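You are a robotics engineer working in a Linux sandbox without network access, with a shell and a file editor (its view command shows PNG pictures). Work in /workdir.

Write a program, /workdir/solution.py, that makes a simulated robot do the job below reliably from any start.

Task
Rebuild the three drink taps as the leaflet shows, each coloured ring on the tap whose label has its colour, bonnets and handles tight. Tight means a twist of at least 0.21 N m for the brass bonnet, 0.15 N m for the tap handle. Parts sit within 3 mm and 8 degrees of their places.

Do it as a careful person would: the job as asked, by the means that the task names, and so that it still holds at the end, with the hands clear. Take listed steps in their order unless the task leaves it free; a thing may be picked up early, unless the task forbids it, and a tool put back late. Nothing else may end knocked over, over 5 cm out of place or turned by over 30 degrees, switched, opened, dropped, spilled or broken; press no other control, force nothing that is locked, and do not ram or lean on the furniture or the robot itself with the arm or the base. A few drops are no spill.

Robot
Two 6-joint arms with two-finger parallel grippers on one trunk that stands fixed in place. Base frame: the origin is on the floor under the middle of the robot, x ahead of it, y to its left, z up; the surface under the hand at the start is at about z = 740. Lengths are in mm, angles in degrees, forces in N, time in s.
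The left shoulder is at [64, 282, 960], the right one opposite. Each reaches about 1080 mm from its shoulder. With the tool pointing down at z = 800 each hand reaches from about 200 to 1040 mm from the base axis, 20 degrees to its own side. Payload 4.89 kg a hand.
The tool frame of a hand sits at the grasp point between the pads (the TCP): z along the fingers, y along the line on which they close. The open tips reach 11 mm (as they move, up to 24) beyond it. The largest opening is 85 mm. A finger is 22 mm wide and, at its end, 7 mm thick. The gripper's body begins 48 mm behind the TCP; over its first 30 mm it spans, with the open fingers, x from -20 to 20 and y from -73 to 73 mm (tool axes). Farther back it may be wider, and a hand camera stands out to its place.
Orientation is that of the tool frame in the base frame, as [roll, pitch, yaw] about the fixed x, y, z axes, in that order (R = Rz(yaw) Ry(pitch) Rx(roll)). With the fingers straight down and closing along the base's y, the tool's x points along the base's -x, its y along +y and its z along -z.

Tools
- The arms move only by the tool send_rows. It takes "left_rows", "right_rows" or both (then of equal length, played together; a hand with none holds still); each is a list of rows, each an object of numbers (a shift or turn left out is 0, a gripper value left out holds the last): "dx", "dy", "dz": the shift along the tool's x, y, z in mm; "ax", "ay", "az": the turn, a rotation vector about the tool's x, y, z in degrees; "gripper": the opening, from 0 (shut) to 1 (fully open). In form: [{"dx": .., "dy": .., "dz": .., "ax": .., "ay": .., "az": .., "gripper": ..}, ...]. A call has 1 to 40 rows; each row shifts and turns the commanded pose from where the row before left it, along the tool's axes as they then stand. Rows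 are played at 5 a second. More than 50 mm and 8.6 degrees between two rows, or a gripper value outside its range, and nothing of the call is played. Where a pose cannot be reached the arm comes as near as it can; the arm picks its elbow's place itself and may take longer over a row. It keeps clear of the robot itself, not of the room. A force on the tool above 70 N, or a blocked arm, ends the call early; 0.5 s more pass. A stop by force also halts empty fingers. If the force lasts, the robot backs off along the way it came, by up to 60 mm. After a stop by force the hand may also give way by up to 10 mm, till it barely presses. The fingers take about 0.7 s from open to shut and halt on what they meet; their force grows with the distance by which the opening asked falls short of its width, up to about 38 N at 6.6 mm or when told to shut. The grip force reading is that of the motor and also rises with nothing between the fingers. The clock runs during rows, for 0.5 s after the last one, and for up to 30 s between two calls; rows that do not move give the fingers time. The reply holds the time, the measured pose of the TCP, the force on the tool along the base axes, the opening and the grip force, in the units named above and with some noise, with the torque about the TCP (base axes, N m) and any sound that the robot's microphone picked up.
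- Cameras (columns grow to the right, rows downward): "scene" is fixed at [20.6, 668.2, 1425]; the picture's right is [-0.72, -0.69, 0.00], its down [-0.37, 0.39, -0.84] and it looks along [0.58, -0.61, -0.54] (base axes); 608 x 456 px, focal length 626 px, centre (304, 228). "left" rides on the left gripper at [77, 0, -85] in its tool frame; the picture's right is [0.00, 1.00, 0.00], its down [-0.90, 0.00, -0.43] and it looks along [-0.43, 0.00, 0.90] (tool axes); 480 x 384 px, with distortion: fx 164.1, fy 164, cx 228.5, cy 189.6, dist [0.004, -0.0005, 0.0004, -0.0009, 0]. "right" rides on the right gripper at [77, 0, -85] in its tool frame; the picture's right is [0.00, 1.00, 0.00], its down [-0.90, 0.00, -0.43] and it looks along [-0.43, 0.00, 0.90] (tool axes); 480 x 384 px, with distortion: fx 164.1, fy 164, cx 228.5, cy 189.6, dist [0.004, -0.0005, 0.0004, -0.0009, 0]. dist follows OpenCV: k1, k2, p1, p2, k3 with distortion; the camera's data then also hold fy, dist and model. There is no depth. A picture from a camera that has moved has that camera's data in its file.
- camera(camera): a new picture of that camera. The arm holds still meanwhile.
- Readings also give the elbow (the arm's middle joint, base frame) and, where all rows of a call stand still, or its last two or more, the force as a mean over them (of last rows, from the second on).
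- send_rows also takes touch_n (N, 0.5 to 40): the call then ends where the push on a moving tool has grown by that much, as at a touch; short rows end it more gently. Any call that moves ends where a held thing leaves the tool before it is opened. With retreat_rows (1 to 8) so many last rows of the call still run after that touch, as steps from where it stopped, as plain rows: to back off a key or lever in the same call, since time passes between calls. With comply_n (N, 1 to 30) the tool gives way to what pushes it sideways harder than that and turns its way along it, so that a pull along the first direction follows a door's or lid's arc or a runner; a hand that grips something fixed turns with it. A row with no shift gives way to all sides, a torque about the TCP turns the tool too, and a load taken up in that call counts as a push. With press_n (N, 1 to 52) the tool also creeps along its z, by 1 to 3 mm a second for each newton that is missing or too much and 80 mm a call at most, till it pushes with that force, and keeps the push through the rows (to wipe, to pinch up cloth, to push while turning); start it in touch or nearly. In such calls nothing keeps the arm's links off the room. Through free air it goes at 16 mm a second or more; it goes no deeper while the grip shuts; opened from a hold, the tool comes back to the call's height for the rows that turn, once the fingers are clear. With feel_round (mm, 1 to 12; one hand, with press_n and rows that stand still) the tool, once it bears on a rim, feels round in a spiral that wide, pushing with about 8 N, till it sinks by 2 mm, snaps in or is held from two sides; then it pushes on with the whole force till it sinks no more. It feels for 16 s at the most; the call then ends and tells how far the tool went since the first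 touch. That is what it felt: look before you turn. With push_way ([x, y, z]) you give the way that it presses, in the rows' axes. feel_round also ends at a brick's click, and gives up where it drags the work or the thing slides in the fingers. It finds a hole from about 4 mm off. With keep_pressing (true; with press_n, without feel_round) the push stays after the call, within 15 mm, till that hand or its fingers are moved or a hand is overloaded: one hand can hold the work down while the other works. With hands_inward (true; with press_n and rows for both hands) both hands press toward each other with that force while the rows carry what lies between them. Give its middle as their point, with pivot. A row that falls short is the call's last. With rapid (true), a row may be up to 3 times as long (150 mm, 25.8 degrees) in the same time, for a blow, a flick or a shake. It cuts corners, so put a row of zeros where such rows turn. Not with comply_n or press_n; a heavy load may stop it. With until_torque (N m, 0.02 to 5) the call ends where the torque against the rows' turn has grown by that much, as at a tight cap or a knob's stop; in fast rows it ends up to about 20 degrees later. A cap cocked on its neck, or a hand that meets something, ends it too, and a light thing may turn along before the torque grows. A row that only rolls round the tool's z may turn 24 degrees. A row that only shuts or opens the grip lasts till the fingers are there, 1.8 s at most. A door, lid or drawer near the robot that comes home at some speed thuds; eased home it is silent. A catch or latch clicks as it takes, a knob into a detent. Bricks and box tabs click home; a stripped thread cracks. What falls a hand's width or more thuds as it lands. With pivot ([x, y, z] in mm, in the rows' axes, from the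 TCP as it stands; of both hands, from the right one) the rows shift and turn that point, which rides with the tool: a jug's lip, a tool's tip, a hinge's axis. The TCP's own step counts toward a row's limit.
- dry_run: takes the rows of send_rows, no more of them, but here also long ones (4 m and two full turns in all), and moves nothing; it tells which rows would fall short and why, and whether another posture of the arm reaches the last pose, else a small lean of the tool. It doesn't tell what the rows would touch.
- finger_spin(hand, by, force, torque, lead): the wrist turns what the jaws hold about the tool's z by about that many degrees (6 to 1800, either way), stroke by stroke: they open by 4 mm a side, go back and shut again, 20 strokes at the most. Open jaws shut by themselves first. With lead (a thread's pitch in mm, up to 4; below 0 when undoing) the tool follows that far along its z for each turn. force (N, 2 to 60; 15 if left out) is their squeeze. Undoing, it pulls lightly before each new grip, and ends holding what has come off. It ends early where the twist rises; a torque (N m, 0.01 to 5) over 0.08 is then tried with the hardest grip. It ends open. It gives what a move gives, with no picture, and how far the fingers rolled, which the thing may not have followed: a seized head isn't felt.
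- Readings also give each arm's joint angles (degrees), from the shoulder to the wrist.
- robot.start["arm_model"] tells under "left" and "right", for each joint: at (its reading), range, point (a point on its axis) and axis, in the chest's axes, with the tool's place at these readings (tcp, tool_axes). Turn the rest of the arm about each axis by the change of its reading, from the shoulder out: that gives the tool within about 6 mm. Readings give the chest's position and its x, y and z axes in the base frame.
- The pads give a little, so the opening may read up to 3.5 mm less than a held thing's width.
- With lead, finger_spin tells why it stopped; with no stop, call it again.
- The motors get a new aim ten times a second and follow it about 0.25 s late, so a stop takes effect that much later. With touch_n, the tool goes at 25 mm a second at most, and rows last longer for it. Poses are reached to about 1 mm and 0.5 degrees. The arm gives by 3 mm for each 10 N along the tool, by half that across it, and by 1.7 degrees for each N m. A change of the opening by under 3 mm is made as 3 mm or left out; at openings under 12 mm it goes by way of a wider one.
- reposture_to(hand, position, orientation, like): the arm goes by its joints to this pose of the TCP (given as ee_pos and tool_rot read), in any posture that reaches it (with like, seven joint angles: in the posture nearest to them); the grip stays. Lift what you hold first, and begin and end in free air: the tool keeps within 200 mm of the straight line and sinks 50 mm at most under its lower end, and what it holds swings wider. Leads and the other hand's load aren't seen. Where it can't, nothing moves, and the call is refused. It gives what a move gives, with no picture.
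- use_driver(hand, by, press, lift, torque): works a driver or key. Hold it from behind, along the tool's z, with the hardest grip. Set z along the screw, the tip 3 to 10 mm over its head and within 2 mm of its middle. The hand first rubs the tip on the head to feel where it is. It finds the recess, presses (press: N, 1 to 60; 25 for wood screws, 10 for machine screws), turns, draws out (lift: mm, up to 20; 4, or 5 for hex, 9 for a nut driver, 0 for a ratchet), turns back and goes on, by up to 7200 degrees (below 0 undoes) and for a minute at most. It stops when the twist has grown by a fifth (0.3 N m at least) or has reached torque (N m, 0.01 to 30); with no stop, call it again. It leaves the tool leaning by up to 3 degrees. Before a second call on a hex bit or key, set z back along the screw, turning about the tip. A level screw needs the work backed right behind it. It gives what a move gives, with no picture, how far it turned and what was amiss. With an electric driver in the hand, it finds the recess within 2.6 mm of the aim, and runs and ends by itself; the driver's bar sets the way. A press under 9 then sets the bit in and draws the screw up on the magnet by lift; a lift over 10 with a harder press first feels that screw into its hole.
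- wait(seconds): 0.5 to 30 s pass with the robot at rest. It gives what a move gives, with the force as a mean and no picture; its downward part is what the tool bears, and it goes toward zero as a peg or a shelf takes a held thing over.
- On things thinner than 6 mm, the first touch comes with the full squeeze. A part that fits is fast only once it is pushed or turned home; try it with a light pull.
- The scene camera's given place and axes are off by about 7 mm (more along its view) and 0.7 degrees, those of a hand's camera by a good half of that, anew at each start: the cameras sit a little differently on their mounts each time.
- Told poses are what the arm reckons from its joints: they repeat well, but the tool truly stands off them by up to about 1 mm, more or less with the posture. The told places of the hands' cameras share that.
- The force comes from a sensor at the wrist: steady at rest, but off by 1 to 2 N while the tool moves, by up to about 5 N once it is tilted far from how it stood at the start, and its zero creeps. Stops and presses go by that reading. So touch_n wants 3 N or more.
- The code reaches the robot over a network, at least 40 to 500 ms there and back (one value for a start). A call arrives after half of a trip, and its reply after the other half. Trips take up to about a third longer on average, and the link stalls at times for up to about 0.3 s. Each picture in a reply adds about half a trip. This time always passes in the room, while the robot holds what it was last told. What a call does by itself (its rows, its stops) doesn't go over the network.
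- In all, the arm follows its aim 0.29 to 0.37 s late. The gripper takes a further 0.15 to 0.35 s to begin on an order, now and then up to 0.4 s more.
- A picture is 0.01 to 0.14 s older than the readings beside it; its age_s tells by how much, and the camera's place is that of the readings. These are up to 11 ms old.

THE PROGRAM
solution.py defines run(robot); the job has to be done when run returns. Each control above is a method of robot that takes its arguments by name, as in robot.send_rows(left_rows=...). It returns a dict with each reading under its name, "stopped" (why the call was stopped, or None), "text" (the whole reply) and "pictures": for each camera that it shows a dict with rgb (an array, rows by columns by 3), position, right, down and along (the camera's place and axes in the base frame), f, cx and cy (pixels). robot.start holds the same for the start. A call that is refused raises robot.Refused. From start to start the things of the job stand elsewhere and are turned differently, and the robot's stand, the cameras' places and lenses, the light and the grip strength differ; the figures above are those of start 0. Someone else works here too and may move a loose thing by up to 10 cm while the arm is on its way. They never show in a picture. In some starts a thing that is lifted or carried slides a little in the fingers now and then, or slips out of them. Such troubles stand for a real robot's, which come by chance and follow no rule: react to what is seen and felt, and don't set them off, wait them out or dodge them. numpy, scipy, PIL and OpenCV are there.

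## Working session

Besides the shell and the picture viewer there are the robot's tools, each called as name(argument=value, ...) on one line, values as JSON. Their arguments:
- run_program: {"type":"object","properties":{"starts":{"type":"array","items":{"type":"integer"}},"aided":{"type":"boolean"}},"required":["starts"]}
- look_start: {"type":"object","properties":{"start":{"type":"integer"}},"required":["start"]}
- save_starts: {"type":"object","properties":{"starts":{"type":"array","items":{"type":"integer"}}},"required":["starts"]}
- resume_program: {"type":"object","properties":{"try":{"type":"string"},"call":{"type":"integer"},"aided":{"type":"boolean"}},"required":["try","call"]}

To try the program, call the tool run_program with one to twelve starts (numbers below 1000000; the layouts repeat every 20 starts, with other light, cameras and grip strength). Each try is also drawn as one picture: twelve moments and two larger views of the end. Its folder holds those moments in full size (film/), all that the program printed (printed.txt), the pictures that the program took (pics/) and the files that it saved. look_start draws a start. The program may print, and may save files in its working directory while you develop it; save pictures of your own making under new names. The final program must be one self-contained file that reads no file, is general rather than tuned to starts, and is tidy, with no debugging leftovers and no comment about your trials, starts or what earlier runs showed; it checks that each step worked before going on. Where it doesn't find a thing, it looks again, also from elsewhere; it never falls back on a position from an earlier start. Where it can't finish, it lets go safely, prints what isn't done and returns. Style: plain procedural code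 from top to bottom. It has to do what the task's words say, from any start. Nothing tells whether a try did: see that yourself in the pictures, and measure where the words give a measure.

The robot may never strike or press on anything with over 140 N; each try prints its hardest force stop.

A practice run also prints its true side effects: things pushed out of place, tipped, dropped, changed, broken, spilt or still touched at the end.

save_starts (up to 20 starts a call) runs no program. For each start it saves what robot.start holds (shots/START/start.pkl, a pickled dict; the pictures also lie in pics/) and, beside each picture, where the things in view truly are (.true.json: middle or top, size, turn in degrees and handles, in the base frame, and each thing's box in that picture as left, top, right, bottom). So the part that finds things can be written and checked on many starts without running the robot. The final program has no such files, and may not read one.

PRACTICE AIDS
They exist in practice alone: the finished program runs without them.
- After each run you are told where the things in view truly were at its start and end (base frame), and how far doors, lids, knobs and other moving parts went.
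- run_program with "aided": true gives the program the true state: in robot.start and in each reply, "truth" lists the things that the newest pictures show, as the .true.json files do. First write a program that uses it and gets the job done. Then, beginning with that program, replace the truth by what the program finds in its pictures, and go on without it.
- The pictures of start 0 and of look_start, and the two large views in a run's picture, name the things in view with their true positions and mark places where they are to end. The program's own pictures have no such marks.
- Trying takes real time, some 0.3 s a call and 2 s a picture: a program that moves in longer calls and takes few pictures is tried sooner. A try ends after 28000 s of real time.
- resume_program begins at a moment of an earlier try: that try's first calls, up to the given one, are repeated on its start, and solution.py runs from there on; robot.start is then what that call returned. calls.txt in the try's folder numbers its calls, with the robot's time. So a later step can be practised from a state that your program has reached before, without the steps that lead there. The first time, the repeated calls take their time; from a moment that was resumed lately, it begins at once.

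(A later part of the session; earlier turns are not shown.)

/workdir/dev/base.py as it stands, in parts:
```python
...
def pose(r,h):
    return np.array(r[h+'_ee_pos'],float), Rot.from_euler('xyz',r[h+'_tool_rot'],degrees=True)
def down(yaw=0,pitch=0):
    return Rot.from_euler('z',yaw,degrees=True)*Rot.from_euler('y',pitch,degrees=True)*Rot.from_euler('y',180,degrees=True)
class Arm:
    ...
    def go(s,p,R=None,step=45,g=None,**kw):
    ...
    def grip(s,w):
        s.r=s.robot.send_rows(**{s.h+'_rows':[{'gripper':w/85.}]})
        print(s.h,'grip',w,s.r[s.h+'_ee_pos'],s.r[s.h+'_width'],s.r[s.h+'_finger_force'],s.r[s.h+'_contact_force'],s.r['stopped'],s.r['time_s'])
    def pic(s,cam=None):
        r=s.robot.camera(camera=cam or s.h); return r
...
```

View /workdir/runs/011_start0/film.png

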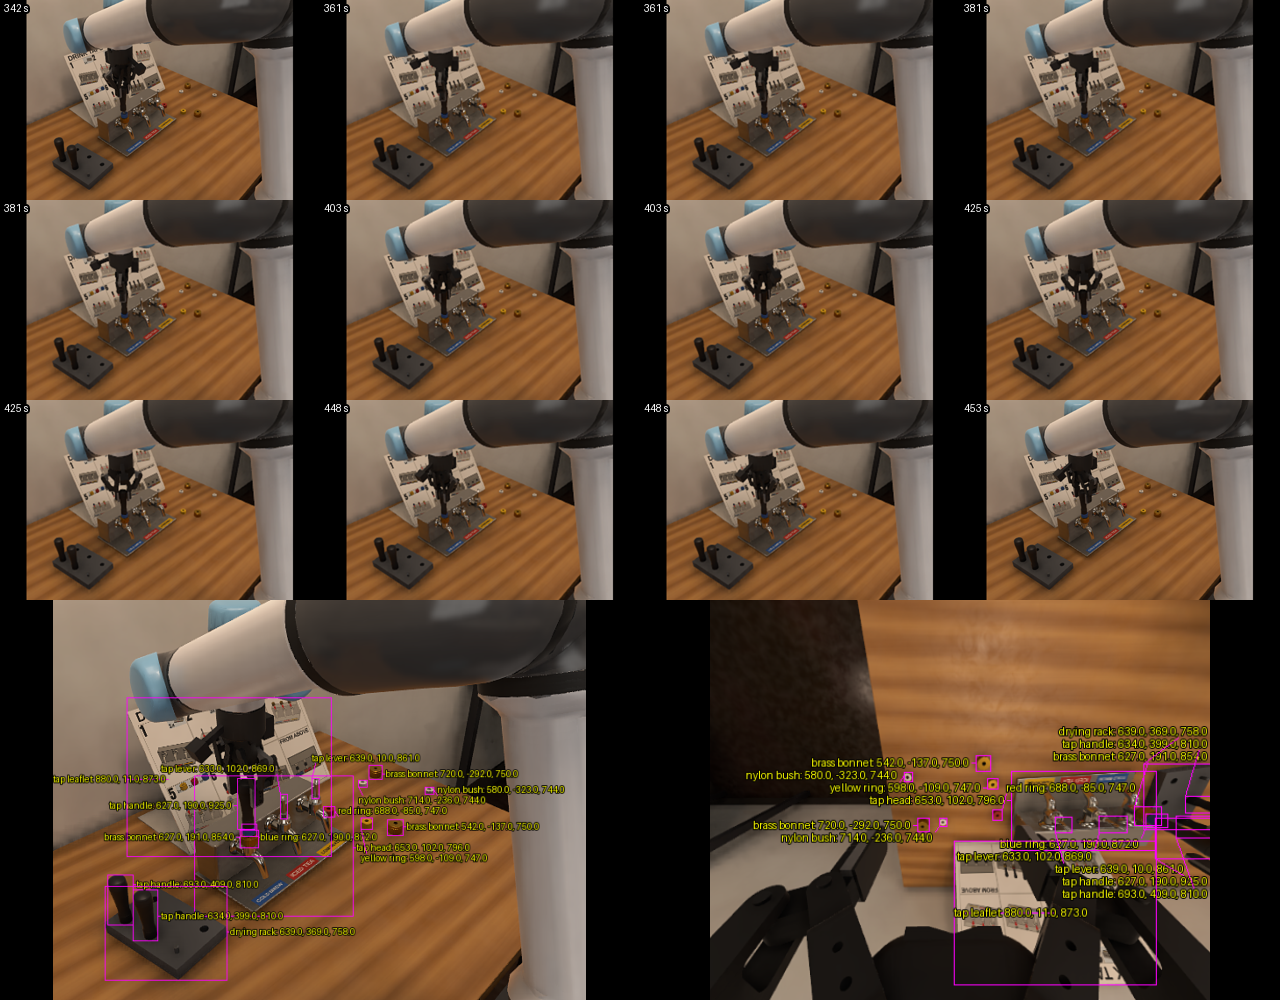

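```bash
cd /workdir; cat > dev/e13.py <<'EOF'
def main(robot):
    L=Arm(robot,'left')
    t=np.array([627.3,192.0])
    def tr(tag):
        r=L.pic(); print('T',tag,[(x['name'][-6:],x['centre'][2],x['foot_top_z'],x['yaw'],x['tilt']) for x in r['truth'] if np.hypot(*(np.array(x['centre'][:2])-t))<20 and 'bonnet' not in x['name']])
    def st(**k):
        r=robot.send_rows(left_rows=[k,{},{}]); print(r['left_tool_rot'][2],r['left_moment'][2],r['left_mean force'],r['left_ee_pos'][2],r['stopped'],end=' '); return r
    r=robot.send_rows(left_rows=[{}]*5,press_n=8,feel_round=2); print(r['stopped'],r['left_ee_pos']); tr('felt')
    L.p,L.R=pose(r,'left'); L.go([*t,L.p[2]],down(4))
    for k in range(6):
        r=robot.send_rows(left_rows=[{'az':20}]*(7 if k in(0,5) else 14),press_n=4,until_torque=0.1); print(r['stopped'],r['left_ee_pos'],r['left_tool_rot'],r['left_moment'],r['time_s']); tr('man')
        if r['stopped'] or k==5: break
        r=robot.send_rows(left_rows=[{'gripper':40/85}]+[{'az':-20}]*14)
        r=robot.send_rows(left_rows=[{'gripper':0}])
    robot.send_rows(left_rows=[{'dz':-1}])
    for k in range(45):
        r=st(az=3)
        if r['left_moment'][2]>.05 or k%4==0: tr('c')
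        else: print()
        if r['left_moment'][2]>.45: break
    for k in range(4): st(az=-3); tr('b')
    for k in range(8): st(dz=-1); tr('pull')
    robot.send_rows(left_rows=[{'gripper':50/85}]); tr('open')
EOF
cat dev/base.py dev/e13.py > solution.py
```

```text
(no output)
```

resume_program(try="runs/013_start0", call=232, aided=true)

```text
start 0: the program ran to its end; ended at 470 s after 109 calls; force stops 0; side effects: none; picture: runs/014_start0/film.png
truly, at the start (base frame, mm): tap head middle [653.0, 103.0, 796.0], turned -86.0 degrees; tap lever middle [584.0, 330.0, 777.0], turned -81.0 degrees; nylon bush middle [580.0, -323.0, 744.0], turned -110.0 degrees; blue ring middle [441.0, 145.0, 747.0], turned 56.0 degrees; tap lever middle [643.0, 340.0, 777.0], turned -81.0 degrees; nylon bush middle [714.0, -236.0, 744.0], turned 24.0 degrees; red ring middle [688.0, -85.0, 747.0], turned -43.0 degrees; tap lever middle [703.0, 349.0, 777.0], turned -81.0 degrees; nylon bush middle [530.0, 78.0, 744.0], turned -54.0 degrees; yellow ring middle [598.0, -109.0, 747.0], turned 36.0 degrees; brass bonnet middle [529.0, -66.0, 750.0], turned -173.0 degrees; tap handle middle [575.0, 389.0, 810.0], turned 99.0 degrees; brass bonnet middle [720.0, -292.0, 750.0], turned 48.0 degrees; tap handle middle [634.0, 399.0, 810.0], turned 99.0 degrees; brass bonnet middle [542.0, -137.0, 750.0], turned -3.0 degrees; tap handle middle [693.0, 409.0, 810.0], turned 99.0 degrees
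truly, at the end (base frame, mm): tap head middle [650.0, 101.0, 796.0], turned -85.0 degrees; tap lever middle [623.0, 190.0, 861.0], turned -91.0 degrees; nylon bush middle [580.0, -323.0, 744.0], turned -110.0 degrees; blue ring middle [441.0, 145.0, 747.0], turned 56.0 degrees; tap lever middle [631.0, 101.0, 869.0], turned -175.0 degrees; nylon bush middle [714.0, -236.0, 744.0], turned 24.0 degrees; red ring middle [688.0, -85.0, 747.0], turned -43.0 degrees; tap lever middle [638.0, 9.0, 861.0], turned -85.0 degrees; yellow ring middle [598.0, -109.0, 747.0], turned 36.0 degrees; brass bonnet middle [623.0, 189.0, 854.0], turned -171.0 degrees; tap handle middle [625.0, 191.0, 925.0], turned -78.0 degrees; brass bonnet middle [720.0, -292.0, 750.0], turned 48.0 degrees; tap handle middle [634.0, 399.0, 810.0], turned 99.0 degrees; brass bonnet middle [542.0, -137.0, 750.0], turned -3.0 degrees; tap handle middle [693.0, 409.0, 810.0], turned 99.0 degrees; drying rack middle [639.0, 369.0, 758.0], turned -81.0 degrees
, -1.33, -0.16] 961.9 None 
76.8 0.02 [2.13, -0.57, 0.0] 961.9 None 
74.1 0.03 [1.81, -1.01, -0.03] 961.9 None T c [(' lever', 861.0, [829.0, 892.0], -93.0, 1), ('handle', 925.0, [878.0, 971.0], -66.0, 1)]
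71.2 0.01 [1.68, -0.43, 0.09] 961.9 None 
68.0 0.03 [1.94, -0.45, -0.1] 961.9 None 
65.3 0.03 [2.09, -0.79, -0.09] 961.9 None 
62.1 0.01 [1.01, -1.24, -0.11] 961.9 None T c [(' lever', 861.0, [829.0, 892.0], -93.0, 1), ('handle', 925.0, [878.0, 971.0], -78.0, 1)]
59.0 0.02 [1.37, -1.74, -0.18] 961.8 None 
56.2 0.02 [2.71, -1.53, -0.12] 961.8 None 
53.0 0.03 [2.01, -1.81, -0.09] 961.8 None 
50.4 0.02 [1.03, -1.19, -0.36] 961.8 None T c [(' lever', 861.0, [829.0, 892.0], -93.0, 1), ('handle', 925.0, [878.0, 971.0], -90.0, 1)]
52.9 0.01 [1.83, -2.04, -0.42] 961.8 None T b [(' lever', 861.0, [829.0, 892.0], -93.0, 1), ('handle', 925.0, [878.0, 971.0], -87.0, 1)]
56.1 0.0 [1.23, -1.13, -0.09] 961.8 None T b [(' lever', 861.0, [829.0, 892.0], -92.0, 1), ('handle', 925.0, [878.0, 971.0], -84.0, 1)]
58.8 0.0 [1.11, -1.35, -0.11] 961.8 None T b [(' lever', 861.0, [829.0, 892.0], -92.0, 1), ('handle', 925.0, [878.0, 971.0], -81.0, 1)]
62.1 -0.01 [1.18, -1.09, -0.29] 961.8 None T b [(' lever', 861.0, [829.0, 892.0], -92.0, 1), ('handle', 925.0, [878.0, 971.0], -78.0, 1)]
62.1 0.0 [1.18, -0.95, -0.99] 961.9 None T pull [(' lever', 861.0, [829.0, 892.0], -92.0, 1), ('handle', 925.0, [878.0, 971.0], -78.0, 1)]
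62.1 0.0 [1.12, -1.29, -5.83] 961.9 None T pull [(' lever', 861.0, [829.0, 892.0], -92.0, 1), ('handle', 925.0, [878.0, 971.0], -78.0, 1)]
62.1 0.0 [2.76, -1.2, -9.06] 962.0 None T pull [(' lever', 861.0, [829.0, 892.0], -92.0, 1), ('handle', 925.0, [879.0, 971.0], -78.0, 1)]
62.1 0.01 [1.79, -1.23, -11.85] 962.3 None T pull [(' lever', 861.0, [829.0, 893.0], -92.0, 1), ('handle', 925.0, [879.0, 971.0], -78.0, 1)]
62.1 0.01 [2.09, -2.12, -12.85] 963.4 None T pull [(' lever', 862.0, [830.0, 894.0], -92.0, 1), ('handle', 926.0, [880.0, 972.0], -78.0, 1)]
62.1 0.01 [2.21, -2.13, -12.69] 963.5 None T pull [(' lever', 862.0, [830.0, 894.0], -92.0, 1), ('handle', 926.0, [880.0, 973.0], -78.0, 1)]
62.1 0.02 [2.46, -3.03, -13.8] 964.5 None T pull [(' lever', 863.0, [831.0, 895.0], -91.0, 1), ('handle', 927.0, [881.0, 974.0], -78.0, 1)]
62.1 0.02 [2.28, -3.36, -17.2] 965.0 None T pull [(' lever', 864.0, [832.0, 896.0], -91.0, 1), ('handle', 928.0, [881.0, 974.0], -78.0, 1)]
T open [(' lever', 861.0, [829.0, 893.0], -91.0, 2), ('handle', 925.0, [878.0, 971.0], -78.0, 2)]
```

```bash
cd /workdir; sed -E "s/\('p head', //; s/\.0([],)])/\1/g" runs/014_start0/printed.txt | cut -c1-250
```

```text
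None [626.7, 193.9, 975.2]
T felt [(' lever', 860, [828, 892], -86, 2), ('handle', 938, [892, 984], 3, 0)]
left go [627.3 192.  975.2] -> [627.6, 192.9, 975.4] [179.7, 0, -175.2] [-0.2, -0.9, 8.3] 28.3  341.7
None [627.1, 193.2, 972.5] [-179.3, 0.1, 45] [0.05, 0.02, 0] 343.8
T man [(' lever', 860, [829, 892], -87, 2), ('handle', 935, [889, 982], -135, 1)]
None [627.7, 192.7, 971.6] [-179.8, 0, 44.6] [-0.19, -0.13, 0.03] 353.3
T man [(' lever', 860, [829, 892], -90, 0), ('handle', 928, [882, 975], -55, 0)]
None [627, 192.8, 969] [-179.9, -0.2, 45.2] [-0.05, -0.03, 0.03] 363.0
T man [(' lever', 860, [829, 892], -91, 1), ('handle', 927, [881, 974], 25, 1)]
None [627.3, 193, 966] [-179.9, -0.1, 44.8] [-0.17, -0.14, 0.02] 372.4
T man [(' lever', 860, [829, 892], -91, 0), ('handle', 927, [880, 973], 105, 0)]
None [627.2, 192.5, 963.9] [-179.8, -0.2, 44.7] [-0.08, -0.14, 0.02] 381.7
T man [(' lever', 860, [829, 892], -92, 0), ('handle', 926, [879, 972], -176, 0)]
None [627.3, 192.2, 962.3] [-179.7, 0, -175.1] [-0.25, -0.15, 0.02] 389.3
T man [(' lever', 860, [829, 892], -92, 0), ('handle', 925, [879, 971], 45, 0)]
-177.7 0.0 [0.16, -2.37, -0.07] 962.4 None T c [(' lever', 861, [829, 892], -92, 0), ('handle', 925, [879, 971], 42, 0)]
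179.1 0.03 [0.75, -2.88, 0] 962.4 None 
175.9 0.01 [0.5, -2.88, 0.01] 962.4 None 
173.1 0.02 [-0.71, -2.89, -0.03] 962.4 None 
170.1 0.03 [-0.35, -3.71, -0.31] 962.3 None T c [(' lever', 861, [829, 892], -92, 0), ('handle', 925, [879, 971], 30, 0)]
167.2 0.02 [-0.32, -2.46, -0.06] 962.3 None 
164.1 0.03 [-0.72, -2.8, -0.14] 962.3 None 
160.9 0.01 [-0.91, -1.41, 0.17] 962.3 None 
158.2 0.0 [-0.34, -1.89, -0.07] 962.3 None T c [(' lever', 860, [829, 892], -93, 1), ('handle', 925, [879, 971], 18, 0)]
155.2 0.02 [-1, -1.31, -0.09] 962.2 None 
152.2 0.01 [-0.5, -1.75, -0.26] 962.2 None 
149.1 0.01 [-0.69, -1.89, -0.12] 962.3 None 
145.9 0.02 [-1.1, -1.22, 0.01] 962.2 None T c [(' lever', 861, [829, 892], -93, 0), ('handle', 925, [879, 971], 6, 0)]
143.2 0.01 [-0.2, -0.39, 0.09] 962.2 None 
140.2 0.02 [0.15, -0.12, -0.03] 962.2 None 
137.1 0.02 [-0.2, -0.33, 0.07] 962.2 None 
134.1 0.03 [-0.28, -0.21, -0.05] 962.2 None T c [(' lever', 861, [829, 892], -93, 1), ('handle', 925, [879, 971], -6, 0)]
131.2 0.02 [-0.21, -0.55, -0.06] 962.2 None 
128.3 0.02 [-0.03, -0.21, -0.05] 962.2 None 
125.3 0.02 [0.08, -0.43, -0.12] 962.2 None 
122.2 0.02 [0, -0.41, -0.1] 962.2 None T c [(' lever', 861, [829, 892], -93, 1), ('handle', 925, [879, 971], -18, 1)]
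119.1 0.02 [0.04, -0.29, 0.2] 962.1 None 
116.0 0.01 [-0.04, -0.32, -0.11] 962.1 None 
113.3 0.01 [-0.12, -0.38, 0.04] 962.1 None 
110.2 0.02 [-0.01, -0.42, -0.1] 962.1 None T c [(' lever', 861, [829, 892], -93, 1), ('handle', 925, [879, 971], -30, 1)]
107.3 0.02 [0.13, -0.36, -0.1] 962.1 None 
104.3 0.01 [0.16, -0.19, -0.07] 962.1 None 
101.0 0.02 [0.23, -0.01, -0.18] 962.1 None 
98.3 0.01 [0.33, -0.16, -0.19] 962.1 None T c [(' lever', 861, [829, 892], -93, 1), ('handle', 925, [879, 971], -42, 1)]
95.2 0.02 [1.94, -0.45, -0.21] 962.1 None 
92.1 0.01 [0.58, -0.38, -0.13] 962.1 None 
89.2 0.0 [0.06, -0.01, 0.01] 962.0 None 
86.0 0.02 [0.16, -0.11, 0.11] 962.0 None T c [(' lever', 861, [829, 892], -93, 1), ('handle', 925, [879, 971], -54, 1)]
83.3 0.02 [1.44, -1.07, 0.03] 962.0 None 
80.1 0.02 [0.75, -1.33, -0.16] 961.9 None 
76.8 0.02 [2.13, -0.57, 0] 961.9 None 
74.1 0.03 [1.81, -1.01, -0.03] 961.9 None T c [(' lever', 861, [829, 892], -93, 1), ('handle', 925, [878, 971], -66, 1)]
71.2 0.01 [1.68, -0.43, 0.09] 961.9 None 
68.0 0.03 [1.94, -0.45, -0.1] 961.9 None 
65.3 0.03 [2.09, -0.79, -0.09] 961.9 None 
62.1 0.01 [1.01, -1.24, -0.11] 961.9 None T c [(' lever', 861, [829, 892], -93, 1), ('handle', 925, [878, 971], -78, 1)]
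59.0 0.02 [1.37, -1.74, -0.18] 961.8 None 
56.2 0.02 [2.71, -1.53, -0.12] 961.8 None 
53.0 0.03 [2.01, -1.81, -0.09] 961.8 None 
50.4 0.02 [1.03, -1.19, -0.36] 961.8 None T c [(' lever', 861, [829, 892], -93, 1), ('handle', 925, [878, 971], -90, 1)]
52.9 0.01 [1.83, -2.04, -0.42] 961.8 None T b [(' lever', 861, [829, 892], -93, 1), ('handle', 925, [878, 971], -87, 1)]
56.1 0.0 [1.23, -1.13, -0.09] 961.8 None T b [(' lever', 861, [829, 892], -92, 1), ('handle', 925, [878, 971], -84, 1)]
58.8 0.0 [1.11, -1.35, -0.11] 961.8 None T b [(' lever', 861, [829, 892], -92, 1), ('handle', 925, [878, 971], -81, 1)]
62.1 -0.01 [1.18, -1.09, -0.29] 961.8 None T b [(' lever', 861, [829, 892], -92, 1), ('handle', 925, [878, 971], -78, 1)]
62.1 0.0 [1.18, -0.95, -0.99] 961.9 None T pull [(' lever', 861, [829, 892], -92, 1), ('handle', 925, [878, 971], -78, 1)]
62.1 0.0 [1.12, -1.29, -5.83] 961.9 None T pull [(' lever', 861, [829, 892], -92, 1), ('handle', 925, [878, 971], -78, 1)]
62.1 0.0 [2.76, -1.2, -9.06] 962.0 None T pull [(' lever', 861, [829, 892], -92, 1), ('handle', 925, [879, 971], -78, 1)]
62.1 0.01 [1.79, -1.23, -11.85] 962.3 None T pull [(' lever', 861, [829, 893], -92, 1), ('handle', 925, [879, 971], -78, 1)]
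62.1 0.01 [2.09, -2.12, -12.85] 963.4 None T pull [(' lever', 862, [830, 894], -92, 1), ('handle', 926, [880, 972], -78, 1)]
62.1 0.01 [2.21, -2.13, -12.69] 963.5 None T pull [(' lever', 862, [830, 894], -92, 1), ('handle', 926, [880, 973], -78, 1)]
62.1 0.02 [2.46, -3.03, -13.8] 964.5 None T pull [(' lever', 863, [831, 895], -91, 1), ('handle', 927, [881, 974], -78, 1)]
62.1 0.02 [2.28, -3.36, -17.2] 965.0 None T pull [(' lever', 864, [832, 896], -91, 1), ('handle', 928, [881, 974], -78, 1)]
T open [(' lever', 861, [829, 893], -91, 2), ('handle', 925, [878, 971], -78, 2)]
```

```bash
cd /workdir; cat > dev/e14.py <<'EOF'
def main(robot):
    L=Arm(robot,'left')
    t=np.array([627.3,192.0])
    def tr(tag):
        r=L.pic(); print('T',tag,[(x['name'][-6:],x['centre'][2],x['foot_top_z'],x['yaw'],x['tilt']) for x in r['truth'] if np.hypot(*(np.array(x['centre'][:2])-t))<20 and 'bonnet' not in x['name']])
    def st(**k):
        r=robot.send_rows(left_rows=[k,{},{}]); print(r['left_tool_rot'][2],r['left_moment'][2],r['left_mean force'],r['left_ee_pos'][2],r['stopped'],end=' '); return r
    r=robot.send_rows(left_rows=[{'gripper':40/85}]+[{'az':-20}]*10)
    r=robot.send_rows(left_rows=[{'gripper':0}])
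    for k in range(55):
        r=st(az=3,dz=0.01); tr('c')
        if r['left_moment'][2]>.45: break
    for k in range(14): st(az=-3); tr('b')
EOF
cat dev/base.py dev/e14.py > solution.py; sed -n 312,318p runs/014_start0/calls.txt
```

```text
312 446.7 s send_rows
313 448.0 s send_rows
314 449.3 s send_rows
315 449.3 s camera
316 450.6 s send_rows
317 450.7 s camera
318 452.0 s send_rows
```

resume_program(try="runs/014_start0", call=315, aided=true)

```text
start 0: the program ran to its end; ended at 503 s after 72 calls; force stops 0; side effects: tp handle0 is still touched; picture: runs/015_start0/film.png
truly, at the start (base frame, mm): tap head middle [653.0, 103.0, 796.0], turned -86.0 degrees; tap lever middle [584.0, 330.0, 777.0], turned -81.0 degrees; nylon bush middle [580.0, -323.0, 744.0], turned -110.0 degrees; blue ring middle [441.0, 145.0, 747.0], turned 56.0 degrees; tap lever middle [643.0, 340.0, 777.0], turned -81.0 degrees; nylon bush middle [714.0, -236.0, 744.0], turned 24.0 degrees; red ring middle [688.0, -85.0, 747.0], turned -43.0 degrees; tap lever middle [703.0, 349.0, 777.0], turned -81.0 degrees; nylon bush middle [530.0, 78.0, 744.0], turned -54.0 degrees; yellow ring middle [598.0, -109.0, 747.0], turned 36.0 degrees; brass bonnet middle [529.0, -66.0, 750.0], turned -173.0 degrees; tap handle middle [575.0, 389.0, 810.0], turned 99.0 degrees; brass bonnet middle [720.0, -292.0, 750.0], turned 48.0 degrees; tap handle middle [634.0, 399.0, 810.0], turned 99.0 degrees; brass bonnet middle [542.0, -137.0, 750.0], turned -3.0 degrees; tap handle middle [693.0, 409.0, 810.0], turned 99.0 degrees
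truly, at the end (base frame, mm): tap head middle [653.0, 103.0, 796.0], turned -86.0 degrees; tap lever middle [627.0, 191.0, 861.0], turned -75.0 degrees; nylon bush middle [580.0, -323.0, 744.0], turned -110.0 degrees; blue ring middle [441.0, 145.0, 747.0], turned 56.0 degrees; tap lever middle [633.0, 103.0, 869.0], turned -176.0 degrees; nylon bush middle [714.0, -236.0, 744.0], turned 24.0 degrees; red ring middle [688.0, -85.0, 747.0], turned -43.0 degrees; tap lever middle [639.0, 11.0, 861.0], turned -86.0 degrees; yellow ring middle [598.0, -109.0, 747.0], turned 36.0 degrees; brass bonnet middle [627.0, 191.0, 854.0], turned -172.0 degrees; tap handle middle [627.0, 192.0, 925.0], turned -109.0 degrees; brass bonnet middle [720.0, -292.0, 750.0], turned 48.0 degrees; tap handle middle [634.0, 399.0, 810.0], turned 99.0 degrees; brass bonnet middle [542.0, -137.0, 750.0], turned -3.0 degrees; tap handle middle [693.0, 409.0, 810.0], turned 99.0 degrees; drying rack middle [639.0, 369.0, 758.0], turned -81.0 degrees
e T c [(' lever', 861.0, [829.0, 892.0], -97.0, 0), ('handle', 925.0, [878.0, 971.0], -143.0, 0)]
-166.5 0.21 [-0.41, -0.92, -0.31] 961.8 None T c [(' lever', 861.0, [829.0, 892.0], -98.0, 0), ('handle', 925.0, [878.0, 971.0], -146.0, 0)]
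-169.1 0.44 [-0.25, -1.2, -0.18] 961.8 None T c [(' lever', 861.0, [829.0, 892.0], -100.0, 0), ('handle', 925.0, [878.0, 971.0], -149.0, 0)]
-171.9 0.53 [0.45, -2.26, -0.28] 961.8 None T c [(' lever', 861.0, [829.0, 892.0], -101.0, 0), ('handle', 925.0, [878.0, 971.0], -149.0, 0)]
-169.4 0.22 [-0.07, -0.89, -0.25] 961.8 None T b [(' lever', 861.0, [829.0, 892.0], -99.0, 0), ('handle', 924.0, [878.0, 971.0], -147.0, 0)]
-166.9 0.07 [-0.06, -0.4, -0.19] 961.8 None T b [(' lever', 861.0, [829.0, 892.0], -96.0, 0), ('handle', 925.0, [878.0, 971.0], -144.0, 0)]
-163.9 0.01 [-0.03, -0.28, -0.39] 961.8 None T b [(' lever', 861.0, [829.0, 892.0], -93.0, 0), ('handle', 925.0, [878.0, 971.0], -141.0, 0)]
-160.9 -0.01 [0.14, -0.06, -0.33] 961.8 None T b [(' lever', 861.0, [829.0, 892.0], -90.0, 0), ('handle', 925.0, [878.0, 971.0], -138.0, 0)]
-158.2 0.0 [-0.06, -0.35, -0.57] 961.8 None T b [(' lever', 861.0, [829.0, 892.0], -87.0, 0), ('handle', 925.0, [878.0, 971.0], -136.0, 0)]
-155.0 -0.03 [-0.35, -0.18, -0.29] 961.8 None T b [(' lever', 861.0, [829.0, 892.0], -84.0, 0), ('handle', 925.0, [878.0, 971.0], -132.0, 0)]
-151.9 -0.03 [-0.09, -0.05, -0.31] 961.8 None T b [(' lever', 861.0, [829.0, 892.0], -81.0, 0), ('handle', 924.0, [878.0, 971.0], -129.0, 0)]
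-149.2 -0.05 [-0.13, -0.3, -0.44] 961.8 None T b [(' lever', 861.0, [829.0, 892.0], -79.0, 0), ('handle', 925.0, [878.0, 971.0], -127.0, 0)]
-146.4 -0.14 [-0.49, -0.93, -0.29] 961.8 None T b [(' lever', 861.0, [829.0, 892.0], -76.0, 0), ('handle', 925.0, [878.0, 971.0], -124.0, 0)]
-143.2 -0.18 [-0.33, -0.54, -0.56] 961.8 None T b [(' lever', 861.0, [829.0, 892.0], -75.0, 0), ('handle', 925.0, [878.0, 971.0], -121.0, 0)]
-140.4 -0.18 [-0.14, -0.58, -0.17] 961.9 None T b [(' lever', 861.0, [829.0, 892.0], -75.0, 0), ('handle', 925.0, [878.0, 971.0], -118.0, 0)]
-137.4 -0.19 [-0.81, -1.34, -0.5] 961.9 None T b [(' lever', 861.0, [829.0, 892.0], -75.0, 0), ('handle', 925.0, [878.0, 971.0], -115.0, 0)]
-134.2 -0.16 [-0.28, -0.65, -0.32] 961.9 None T b [(' lever', 861.0, [829.0, 892.0], -75.0, 0), ('handle', 925.0, [878.0, 971.0], -112.0, 0)]
-131.5 -0.15 [-0.15, -0.54, -0.27] 961.9 None T b [(' lever', 861.0, [829.0, 892.0], -75.0, 0), ('handle', 925.0, [878.0, 971.0], -109.0, 0)]
```

```bash
cd /workdir; sed -E "s/\('p head', //; s/\.0([],)])/\1/g; s/None T//; s/' lever', //; s/'handle', //" runs/015_start0/printed.txt | cut -c1-250
```

```text
-112.7 0.01 [0.25, -0.27, -0.13] 961.8  c [(861, [829, 892], -93, 1), (925, [878, 971], -92, 1)]
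-115.8 0.0 [-0.01, 0.02, -0.08] 961.8  c [(861, [829, 892], -93, 1), (925, [878, 971], -96, 1)]
-118.8 0.01 [-0.09, -0.21, -0.13] 961.8  c [(861, [829, 892], -93, 1), (925, [878, 971], -98, 1)]
-121.9 0.02 [0.11, -0.38, -0.28] 961.8  c [(861, [829, 892], -93, 1), (925, [878, 971], -102, 1)]
-125.0 0.0 [-0.12, -0.27, -0.06] 961.7  c [(861, [829, 892], -93, 1), (925, [878, 971], -105, 1)]
-127.6 0.01 [0.05, -0.11, -0.18] 961.7  c [(861, [829, 892], -93, 1), (925, [878, 971], -107, 1)]
-130.7 0.02 [0.06, -0.12, -0.12] 961.7  c [(861, [829, 892], -93, 1), (925, [878, 971], -110, 1)]
-133.8 0.03 [0.14, -0.24, -0.3] 961.7  c [(861, [829, 892], -93, 1), (925, [878, 971], -113, 1)]
-136.9 0.02 [-0.23, -0.43, -0.23] 961.7  c [(861, [829, 892], -93, 1), (925, [878, 971], -117, 1)]
-139.9 0.04 [0, -0.28, 0.01] 961.7  c [(861, [829, 892], -93, 1), (925, [878, 971], -120, 1)]
-143.0 0.06 [0.22, -0.2, -0.26] 961.7  c [(861, [829, 892], -94, 1), (925, [878, 971], -123, 1)]
-145.7 0.07 [-0.01, -0.25, -0.13] 961.7  c [(861, [829, 892], -95, 1), (925, [878, 971], -125, 1)]
-148.7 0.1 [0.36, -0.52, -0.2] 961.7  c [(861, [829, 892], -96, 0), (925, [878, 971], -128, 1)]
-151.8 0.1 [-0.2, -0.65, -0.16] 961.7  c [(861, [829, 892], -96, 0), (925, [878, 971], -131, 0)]
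-154.7 0.13 [-0.05, -0.45, -0.13] 961.7  c [(861, [829, 892], -96, 0), (925, [878, 971], -134, 0)]
-157.6 0.16 [-0.07, -0.26, -0.29] 961.7  c [(861, [829, 892], -97, 0), (925, [878, 971], -137, 0)]
-160.8 0.19 [-0.16, -0.37, -0.23] 961.6  c [(861, [829, 892], -97, 0), (925, [878, 971], -140, 0)]
-163.5 0.18 [0, -0.4, -0.13] 961.8  c [(861, [829, 892], -97, 0), (925, [878, 971], -143, 0)]
-166.5 0.21 [-0.41, -0.92, -0.31] 961.8  c [(861, [829, 892], -98, 0), (925, [878, 971], -146, 0)]
-169.1 0.44 [-0.25, -1.2, -0.18] 961.8  c [(861, [829, 892], -100, 0), (925, [878, 971], -149, 0)]
-171.9 0.53 [0.45, -2.26, -0.28] 961.8  c [(861, [829, 892], -101, 0), (925, [878, 971], -149, 0)]
-169.4 0.22 [-0.07, -0.89, -0.25] 961.8  b [(861, [829, 892], -99, 0), (924, [878, 971], -147, 0)]
-166.9 0.07 [-0.06, -0.4, -0.19] 961.8  b [(861, [829, 892], -96, 0), (925, [878, 971], -144, 0)]
-163.9 0.01 [-0.03, -0.28, -0.39] 961.8  b [(861, [829, 892], -93, 0), (925, [878, 971], -141, 0)]
-160.9 -0.01 [0.14, -0.06, -0.33] 961.8  b [(861, [829, 892], -90, 0), (925, [878, 971], -138, 0)]
-158.2 0.0 [-0.06, -0.35, -0.57] 961.8  b [(861, [829, 892], -87, 0), (925, [878, 971], -136, 0)]
-155.0 -0.03 [-0.35, -0.18, -0.29] 961.8  b [(861, [829, 892], -84, 0), (925, [878, 971], -132, 0)]
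-151.9 -0.03 [-0.09, -0.05, -0.31] 961.8  b [(861, [829, 892], -81, 0), (924, [878, 971], -129, 0)]
-149.2 -0.05 [-0.13, -0.3, -0.44] 961.8  b [(861, [829, 892], -79, 0), (925, [878, 971], -127, 0)]
-146.4 -0.14 [-0.49, -0.93, -0.29] 961.8  b [(861, [829, 892], -76, 0), (925, [878, 971], -124, 0)]
-143.2 -0.18 [-0.33, -0.54, -0.56] 961.8  b [(861, [829, 892], -75, 0), (925, [878, 971], -121, 0)]
-140.4 -0.18 [-0.14, -0.58, -0.17] 961.9  b [(861, [829, 892], -75, 0), (925, [878, 971], -118, 0)]
-137.4 -0.19 [-0.81, -1.34, -0.5] 961.9  b [(861, [829, 892], -75, 0), (925, [878, 971], -115, 0)]
-134.2 -0.16 [-0.28, -0.65, -0.32] 961.9  b [(861, [829, 892], -75, 0), (925, [878, 971], -112, 0)]
-131.5 -0.15 [-0.15, -0.54, -0.27] 961.9  b [(861, [829, 892], -75, 0), (925, [878, 971], -109, 0)]
```

```bash
cd /workdir; cat > dev/e15.py <<'EOF'
def main(robot):
    L=Arm(robot,'left')
    t=np.array([627.3,192.0])
    def tr(tag):
        r=L.pic(); print('T',tag,[(x['name'][-6:],x['centre'],x['foot_top_z'],x['yaw']) for x in r['truth'] if np.hypot(*(np.array(x['centre'][:2])-t))<20 and 'bonnet' in x['name']])
    def st(**k):
        r=robot.send_rows(left_rows=[k,{},{}]); print(r['left_tool_rot'][2],r['left_moment'][2],r['left_mean force'],r['left_ee_pos'][2],r['left_width'],r['stopped'],end=' '); return r
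    for k in range(16):
        r=st(az=2); tr('c')
    for k in range(20): st(az=-2); tr('b')
    for k in range(20): r=st(az=2); tr('c')
    L.p,L.R=pose(r,'left')
    L.grip(50); L.go([L.p[0],L.p[1],1000])
    p=(529,-66); t=np.array([639.3,11.5])
    L.go([*p,1000],down(0),g=50/85); L.go([*p,820]); L.go([*p,766]); L.grip(0); L.go([*p,1000])
    L.go([*t,1000],down(4)); L.go([*t,940]); L.go([*t,925]); L.go([*t,870],step=2,touch_n=4); tr('touch')
    r=robot.send_rows(left_rows=[{}]*5,press_n=6,feel_round=3); print(r['stopped'],r['left_ee_pos']); tr('felt')
    L.p,L.R=pose(r,'left'); L.go([*t,L.p[2]],down(4))
    for k in range(6):
        r=robot.send_rows(left_rows=[{'az':20}]*(7 if k in(0,4) else 14),press_n=4,until_torque=0.1); print(r['stopped'],r['left_ee_pos'],r['left_tool_rot'],r['left_moment'],r['time_s']); tr('man')
        if r['stopped'] or k==4: break
        r=robot.send_rows(left_rows=[{'gripper':45/85}]+[{'az':-20}]*14)
        r=robot.send_rows(left_rows=[{'gripper':0}])
EOF
cat dev/base.py dev/e15.py > solution.py
```

```text
(no output)
```

resume_program(try="runs/009_start0", call=216, aided=true)

```text
start 0: the program ran to its end; ended at 455 s after 145 calls; force stops 0; side effects: tp lever2 is still touched; picture: runs/016_start0/film.png
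truly, at the start (base frame, mm): tap head middle [653.0, 103.0, 796.0], turned -86.0 degrees; tap lever middle [584.0, 330.0, 777.0], turned -81.0 degrees; nylon bush middle [580.0, -323.0, 744.0], turned -110.0 degrees; blue ring middle [441.0, 145.0, 747.0], turned 56.0 degrees; tap lever middle [643.0, 340.0, 777.0], turned -81.0 degrees; nylon bush middle [714.0, -236.0, 744.0], turned 24.0 degrees; red ring middle [688.0, -85.0, 747.0], turned -43.0 degrees; tap lever middle [703.0, 349.0, 777.0], turned -81.0 degrees; nylon bush middle [530.0, 78.0, 744.0], turned -54.0 degrees; yellow ring middle [598.0, -109.0, 747.0], turned 36.0 degrees; brass bonnet middle [529.0, -66.0, 750.0], turned -173.0 degrees; tap handle middle [575.0, 389.0, 810.0], turned 99.0 degrees; brass bonnet middle [720.0, -292.0, 750.0], turned 48.0 degrees; tap handle middle [634.0, 399.0, 810.0], turned 99.0 degrees; brass bonnet middle [542.0, -137.0, 750.0], turned -3.0 degrees; tap handle middle [693.0, 409.0, 810.0], turned 99.0 degrees
truly, at the end (base frame, mm): tap head middle [653.0, 102.0, 796.0], turned -86.0 degrees; tap lever middle [627.0, 191.0, 860.0], turned -87.0 degrees; nylon bush middle [580.0, -323.0, 744.0], turned -110.0 degrees; blue ring middle [441.0, 145.0, 747.0], turned 56.0 degrees; tap lever middle [633.0, 102.0, 869.0], turned -176.0 degrees; nylon bush middle [714.0, -236.0, 744.0], turned 24.0 degrees; red ring middle [688.0, -85.0, 747.0], turned -43.0 degrees; tap lever middle [639.0, 10.0, 861.0], turned -89.0 degrees; yellow ring middle [598.0, -109.0, 747.0], turned 36.0 degrees; brass bonnet middle [627.0, 191.0, 854.0], turned -173.0 degrees; tap handle middle [575.0, 389.0, 810.0], turned 99.0 degrees; brass bonnet middle [720.0, -292.0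, 750.0], turned 48.0 degrees; tap handle middle [634.0, 399.0, 810.0], turned 99.0 degrees; brass bonnet middle [542.0, -137.0, 750.0], turned -3.0 degrees; tap handle middle [693.0, 409.0, 810.0], turned 99.0 degrees; tap leaflet middle [880.0, 11.0, 873.0], turned -89.0 degrees
[627.0, 191.0, 854.0], [844.0, 865.0], -164.0)]
91.0 0.05 [0.02, -0.5, 0.67] 867.8 30.0 None T c [('bonnet', [627.0, 191.0, 854.0], [844.0, 865.0], -165.0)]
89.2 0.15 [-0.67, 0.48, 0.54] 867.8 30.0 None T c [('bonnet', [627.0, 191.0, 854.0], [844.0, 865.0], -167.0)]
87.4 0.28 [-1.51, 1.2, 0.46] 867.7 30.0 None T c [('bonnet', [627.0, 191.0, 854.0], [844.0, 865.0], -168.0)]
85.3 0.24 [0.16, -0.07, 0.21] 867.7 30.0 None T c [('bonnet', [627.0, 191.0, 854.0], [844.0, 865.0], -170.0)]
83.3 0.35 [0.34, 0.22, 0.31] 867.7 30.0 None T c [('bonnet', [627.0, 191.0, 854.0], [844.0, 865.0], -171.0)]
81.4 0.52 [0.0, 0.3, 0.27] 867.7 30.0 None T c [('bonnet', [627.0, 191.0, 854.0], [844.0, 865.0], -171.0)]
79.6 0.41 [-1.97, 1.84, 0.07] 867.7 30.4 None T c [('bonnet', [627.0, 191.0, 854.0], [844.0, 865.0], -173.0)]
left grip 50 [627.3, 191.6, 867.7] 50.4 0.1 [0.0, -0.4, 0.1] None 380.3
left go [ 627.2  191.6 1000. ] -> [627.5, 191.0, 1001.1] [179.6, 0.5, 79.0] [0.0, -0.6, -0.6] 50.4  381.5
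left go [ 529  -66 1000] -> [525.3, -65.6, 998.8] [180.0, 0.3, 179.2] [-0.1, 0.5, 0.0] 50.4  384.8
left go [529 -66 820] -> [528.0, -64.6, 819.6] [179.8, 0.2, 179.1] [0.3, 0.0, 0.5] 50.4  386.3
left go [529 -66 766] -> [529.6, -66.2, 765.5] [179.8, 0.2, 179.1] [0.1, -0.1, 0.2] 50.4  387.4
left grip 0 [529.6, -66.1, 765.5] 0.0 30.3 [0.1, -0.2, 0.2] None 389.1
left go [ 529  -66 1000] -> [528.1, -66.3, 1000.8] [179.9, 0.3, 179.1] [-0.2, -0.3, -0.6] 0.0  391.0
left go [ 639.3   11.5 1000. ] -> [640.5, 9.6, 1001.1] [180.0, -0.1, -176.7] [-0.6, -0.6, -0.3] 0.0  392.5
left go [639.3  11.5 940. ] -> [639.3, 11.0, 940.2] [180.0, 0.0, -176.7] [0.0, -0.4, 0.4] 0.0  393.5
left go [639.3  11.5 925. ] -> [639.6, 11.1, 925.3] [180.0, 0.0, -176.7] [-0.2, -0.1, 0.6] 0.0  394.4
left go [639.3  11.5 870. ] -> [639.8, 11.2, 915.8] [180.0, 0.0, -176.7] [0.0, -0.2, 1.3] 0.0 stopped in row 8 (left hand): the force on the tool changed by as much as was asked; the c 396.5
T touch []
None [639.1, 8.3, 915.9]
T felt []
left go [639.3  11.5 915.9] -> [639.0, 10.4, 915.8] [179.9, 0.3, -176.3] [0.4, -0.1, 6.1] 0.0  414.9
None [638.4, 10.6, 915.8] [179.9, 0.2, 43.7] [0.0, -0.02, 0.01] 417.0
T man []
None [638.3, 10.3, 915.9] [179.9, 0.1, 43.7] [0.08, 0.02, 0.03] 426.8
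T man []
None [638.3, 10.1, 915.8] [179.8, 0.1, 43.7] [0.04, 0.05, 0.03] 436.5
T man []
None [638.4, 10.5, 915.9] [-179.8, 0.2, 43.8] [-0.01, 0.03, 0.02] 446.9
T man []
None [638.0, 10.4, 915.7] [-179.9, 0.0, -176.3] [0.05, 0.02, 0.02] 454.6
T man []
```

```bash
cd /workdir; sed -E "s/\('p head', //; s/\.0([],)])/\1/g; s/None T//; s/'bonnet', //; s/'handle', //" runs/016_start0/printed.txt | cut -c1-250
```

```text
109.9 0.49 [-0.22, -0.27, 0.23] 867.9 30.0  c [([627, 191, 854], [844, 865], -173)]
107.7 0.42 [-0.47, 0.09, 0.05] 867.9 30.4  c [([627, 191, 854], [844, 865], -174)]
105.6 0.44 [-2.34, 0.85, 0.41] 867.9 30.4  c [([627, 191, 854], [844, 865], -174)]
103.7 0.39 [-2.9, -1.69, 0.35] 867.8 30.8  c [([627, 191, 854], [844, 865], -174)]
101.6 0.33 [-3.21, -1.84, 0.22] 867.8 30.8  c [([627, 191, 854], [844, 865], -175)]
99.6 0.34 [-3.09, -1.32, 0.39] 867.7 30.8  c [([627, 191, 854], [844, 865], -175)]
97.5 0.3 [-3.37, -1.59, 0.19] 867.7 30.8  c [([627, 191, 854], [844, 865], -175)]
95.2 0.23 [-0.31, -0.03, -0.04] 867.7 30.8  c [([627, 191, 854], [844, 865], -175)]
93.3 0.26 [-3, 0.22, 0.13] 867.7 30.8  c [([627, 191, 854], [844, 865], -175)]
91.3 0.21 [-3.3, -1.21, 0.11] 867.8 30.8  c [([627, 191, 854], [844, 865], -175)]
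89.1 0.19 [-2.9, -1.16, -0.15] 867.8 30.8  c [([627, 191, 854], [844, 865], -175)]
87.0 0.09 [-2.89, -1.19, 0.22] 867.9 30.8  c [([627, 191, 854], [844, 865], -175)]
85.1 0.03 [-3.57, 0.81, 0.3] 867.8 30.4  c [([627, 191, 854], [844, 865], -175)]
82.7 0.03 [-4.78, -0.63, 0.24] 867.8 30.4  c [([627, 191, 854], [844, 865], -175)]
81.3 0.27 [-3.93, -1.92, -0.26] 867.8 30.0  c [([627, 191, 854], [844, 865], -175)]
79.3 0.29 [-3.43, -1.31, 0.22] 867.8 30.0  c [([627, 191, 854], [844, 865], -175)]
80.0 -0.29 [-3.31, 1.65, 0.52] 867.7 30.0  b [([627, 191, 854], [844, 865], -175)]
81.8 -0.45 [-3.51, 2.47, 0.3] 867.7 30.0  b [([627, 191, 854], [844, 865], -174)]
83.9 -0.35 [-2.98, 2.35, -0.1] 867.7 30.0  b [([627, 191, 854], [844, 865], -173)]
86.2 -0.38 [-3.67, 2.65, 0.86] 867.7 30.0  b [([627, 191, 854], [844, 865], -171)]
88.6 -0.2 [-3.83, 2.75, 0.61] 867.7 30.0  b [([627, 191, 854], [844, 865], -168)]
90.5 -0.04 [-3.04, 2.55, -0.01] 867.7 30.0  b [([627, 191, 854], [844, 865], -166)]
92.5 -0.06 [-3.48, 2.61, -0.1] 867.7 30.0  b [([627, 191, 854], [844, 865], -164)]
94.5 -0.03 [-1.22, 0.42, -0.06] 867.7 30.0  b [([627, 191, 854], [844, 865], -162)]
96.5 -0.05 [-0.02, -0.01, 0.11] 867.7 30.0  b [([627, 191, 854], [844, 865], -160)]
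98.5 -0.04 [0.08, -0.11, -0.34] 867.7 30.0  b [([627, 191, 854], [844, 865], -158)]
100.6 -0.02 [-0.09, -0.12, 0.17] 867.7 30.0  b [([627, 191, 854], [844, 865], -156)]
102.6 -0.04 [0.08, 0.15, -0.02] 867.8 30.0  b [([627, 191, 854], [844, 865], -154)]
104.7 -0.02 [0.26, -0.11, 0.01] 867.8 30.0  b [([627, 191, 854], [844, 865], -152)]
106.8 -0.03 [0.15, -0.06, -0.07] 867.8 30.0  b [([627, 191, 854], [844, 865], -150)]
108.8 -0.02 [-0.06, -0.3, 0.05] 867.8 30.0  b [([627, 191, 854], [844, 865], -148)]
110.5 -0.02 [0.1, -0.33, -0.24] 867.8 30.0  b [([627, 191, 854], [844, 865], -146)]
112.6 -0.01 [-0.09, -0.3, -0.17] 867.8 30.0  b [([627, 191, 854], [844, 865], -144)]
114.6 0.0 [-0.03, -0.19, 0] 867.8 30.0  b [([627, 191, 854], [844, 865], -142)]
116.7 -0.03 [-0.12, -0.07, 0.11] 867.8 30.0  b [([627, 191, 854], [844, 865], -140)]
118.8 0.01 [-0.24, -0.16, 0.19] 867.9 30.0  b [([627, 191, 854], [844, 865], -138)]
116.7 0.03 [-0.19, -0.48, 0.15] 867.8 30.0  c [([627, 191, 854], [844, 865], -140)]
114.9 0.02 [-0.03, -0.41, 0.17] 867.8 30.0  c [([627, 191, 854], [844, 865], -142)]
112.8 0.05 [-0.2, -0.22, 0.15] 867.8 30.0  c [([627, 191, 854], [844, 865], -144)]
110.6 -0.02 [-0.24, -0.22, -0.06] 867.8 30.0  c [([627, 191, 854], [844, 865], -146)]
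108.8 -0.04 [-0.19, -0.23, 0.04] 867.8 30.0  c [([627, 191, 854], [844, 865], -148)]
106.8 0.02 [-0.26, -0.27, 0.19] 867.8 30.0  c [([627, 191, 854], [844, 865], -150)]
104.8 0.0 [-0.15, -0.28, 0.19] 867.8 30.0  c [([627, 191, 854], [844, 865], -152)]
102.7 0.03 [-0.09, -0.16, 0.08] 867.8 30.0  c [([627, 191, 854], [844, 865], -154)]
100.5 0.02 [0.01, -0.14, 0.16] 867.8 30.0  c [([627, 191, 854], [844, 865], -156)]
99.1 -0.04 [0, -0.22, 0.12] 867.8 30.0  c [([627, 191, 854], [844, 865], -158)]
97.0 0.01 [-0.07, -0.32, 0.02] 867.8 30.0  c [([627, 191, 854], [844, 865], -160)]
94.9 0.05 [0.04, -0.43, 0] 867.8 30.0  c [([627, 191, 854], [844, 865], -162)]
93.0 0.07 [-0.15, -0.18, 0.19] 867.8 30.0  c [([627, 191, 854], [844, 865], -164)]
91.0 0.05 [0.02, -0.5, 0.67] 867.8 30.0  c [([627, 191, 854], [844, 865], -165)]
89.2 0.15 [-0.67, 0.48, 0.54] 867.8 30.0  c [([627, 191, 854], [844, 865], -167)]
87.4 0.28 [-1.51, 1.2, 0.46] 867.7 30.0  c [([627, 191, 854], [844, 865], -168)]
85.3 0.24 [0.16, -0.07, 0.21] 867.7 30.0  c [([627, 191, 854], [844, 865], -170)]
83.3 0.35 [0.34, 0.22, 0.31] 867.7 30.0  c [([627, 191, 854], [844, 865], -171)]
81.4 0.52 [0, 0.3, 0.27] 867.7 30.0  c [([627, 191, 854], [844, 865], -171)]
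79.6 0.41 [-1.97, 1.84, 0.07] 867.7 30.4  c [([627, 191, 854], [844, 865], -173)]
left grip 50 [627.3, 191.6, 867.7] 50.4 0.1 [0, -0.4, 0.1] None 380.3
left go [ 627.2  191.6 1000. ] -> [627.5, 191, 1001.1] [179.6, 0.5, 79] [0, -0.6, -0.6] 50.4  381.5
left go [ 529  -66 1000] -> [525.3, -65.6, 998.8] [180, 0.3, 179.2] [-0.1, 0.5, 0] 50.4  384.8
left go [529 -66 820] -> [528, -64.6, 819.6] [179.8, 0.2, 179.1] [0.3, 0, 0.5] 50.4  386.3
left go [529 -66 766] -> [529.6, -66.2, 765.5] [179.8, 0.2, 179.1] [0.1, -0.1, 0.2] 50.4  387.4
left grip 0 [529.6, -66.1, 765.5] 0.0 30.3 [0.1, -0.2, 0.2] None 389.1
left go [ 529  -66 1000] -> [528.1, -66.3, 1000.8] [179.9, 0.3, 179.1] [-0.2, -0.3, -0.6] 0.0  391.0
left go [ 639.3   11.5 1000. ] -> [640.5, 9.6, 1001.1] [180, -0.1, -176.7] [-0.6, -0.6, -0.3] 0.0  392.5
left go [639.3  11.5 940. ] -> [639.3, 11, 940.2] [180, 0, -176.7] [0, -0.4, 0.4] 0.0  393.5
left go [639.3  11.5 925. ] -> [639.6, 11.1, 925.3] [180, 0, -176.7] [-0.2, -0.1, 0.6] 0.0  394.4
left go [639.3  11.5 870. ] -> [639.8, 11.2, 915.8] [180, 0, -176.7] [0, -0.2, 1.3] 0.0 stopped in row 8 (left hand): the force on the tool changed by as much as was asked; the c 396.5
T touch []
None [639.1, 8.3, 915.9]
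T felt []
left go [639.3  11.5 915.9] -> [639, 10.4, 915.8] [179.9, 0.3, -176.3] [0.4, -0.1, 6.1] 0.0  414.9
None [638.4, 10.6, 915.8] [179.9, 0.2, 43.7] [0, -0.02, 0.01] 417.0
T man []
None [638.3, 10.3, 915.9] [179.9, 0.1, 43.7] [0.08, 0.02, 0.03] 426.8
T man []
None [638.3, 10.1, 915.8] [179.8, 0.1, 43.7] [0.04, 0.05, 0.03] 436.5
T man []
None [638.4, 10.5, 915.9] [-179.8, 0.2, 43.8] [-0.01, 0.03, 0.02] 446.9
T man []
None [638, 10.4, 915.7] [-179.9, 0, -176.3] [0.05, 0.02, 0.02] 454.6
T man []
```

```bash
cd /workdir; grep -n " 381.5 " runs/016_start0/calls.txt; cat > dev/e16.py <<'EOF'
def main(robot):
    L=Arm(robot,'left')
    def tr(tag):
        r=L.pic(); print('T',tag,[(x['name'][-6:],x['centre'],x['foot_top_z'],x['yaw']) for x in r['truth'] if np.hypot(*(np.array(x['centre'][:2])-t))<20 and 'bonnet' in x['name']])
    def st(**k):
        r=robot.send_rows(left_rows=[k,{},{}]); print(r['left_tool_rot'][2],r['left_moment'][2],r['left_ee_pos'][2],r['left_width'],r['stopped'],end=' '); return r
    p=(542,-137); t=np.array([639.3,11.0])
    L.go([*p,1000],down(0),g=50/85); L.go([*p,820]); L.go([*p,766]); L.grip(0); L.go([*p,1000])
    L.go([*t,1000],down(4)); L.go([*t,940]); L.go([*t,925]); L.go([*t,870],step=2,touch_n=4); tr('touch')
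    r=robot.send_rows(left_rows=[{}]*5,press_n=6,feel_round=3); print(r['stopped'],r['left_ee_pos']); tr('felt')
    L.p,L.R=pose(r,'left'); L.go([*t,L.p[2]],down(4))
    for k in range(6):
        r=robot.send_rows(left_rows=[{'az':20}]*7 if k==0 else [{'az':20}]*14 if k<3 else [{'az':7}]*40,press_n=4,until_torque=0.1); print(r['stopped'],r['left_ee_pos'],r['left_tool_rot'],r['left_moment'],r['time_s']); tr('man')
        if r['stopped']: break
        r=robot.send_rows(left_rows=[{'gripper':45/85}]+[{'az':-20}]*14)
        r=robot.send_rows(left_rows=[{'gripper':0}])
    for k in range(14): st(az=-2); tr('b')
    for k in range(30): st(az=2); tr('c')
EOF
cat dev/base.py dev/e16.py > solution.py
```

```text
330:330 381.5 s send_rows
```

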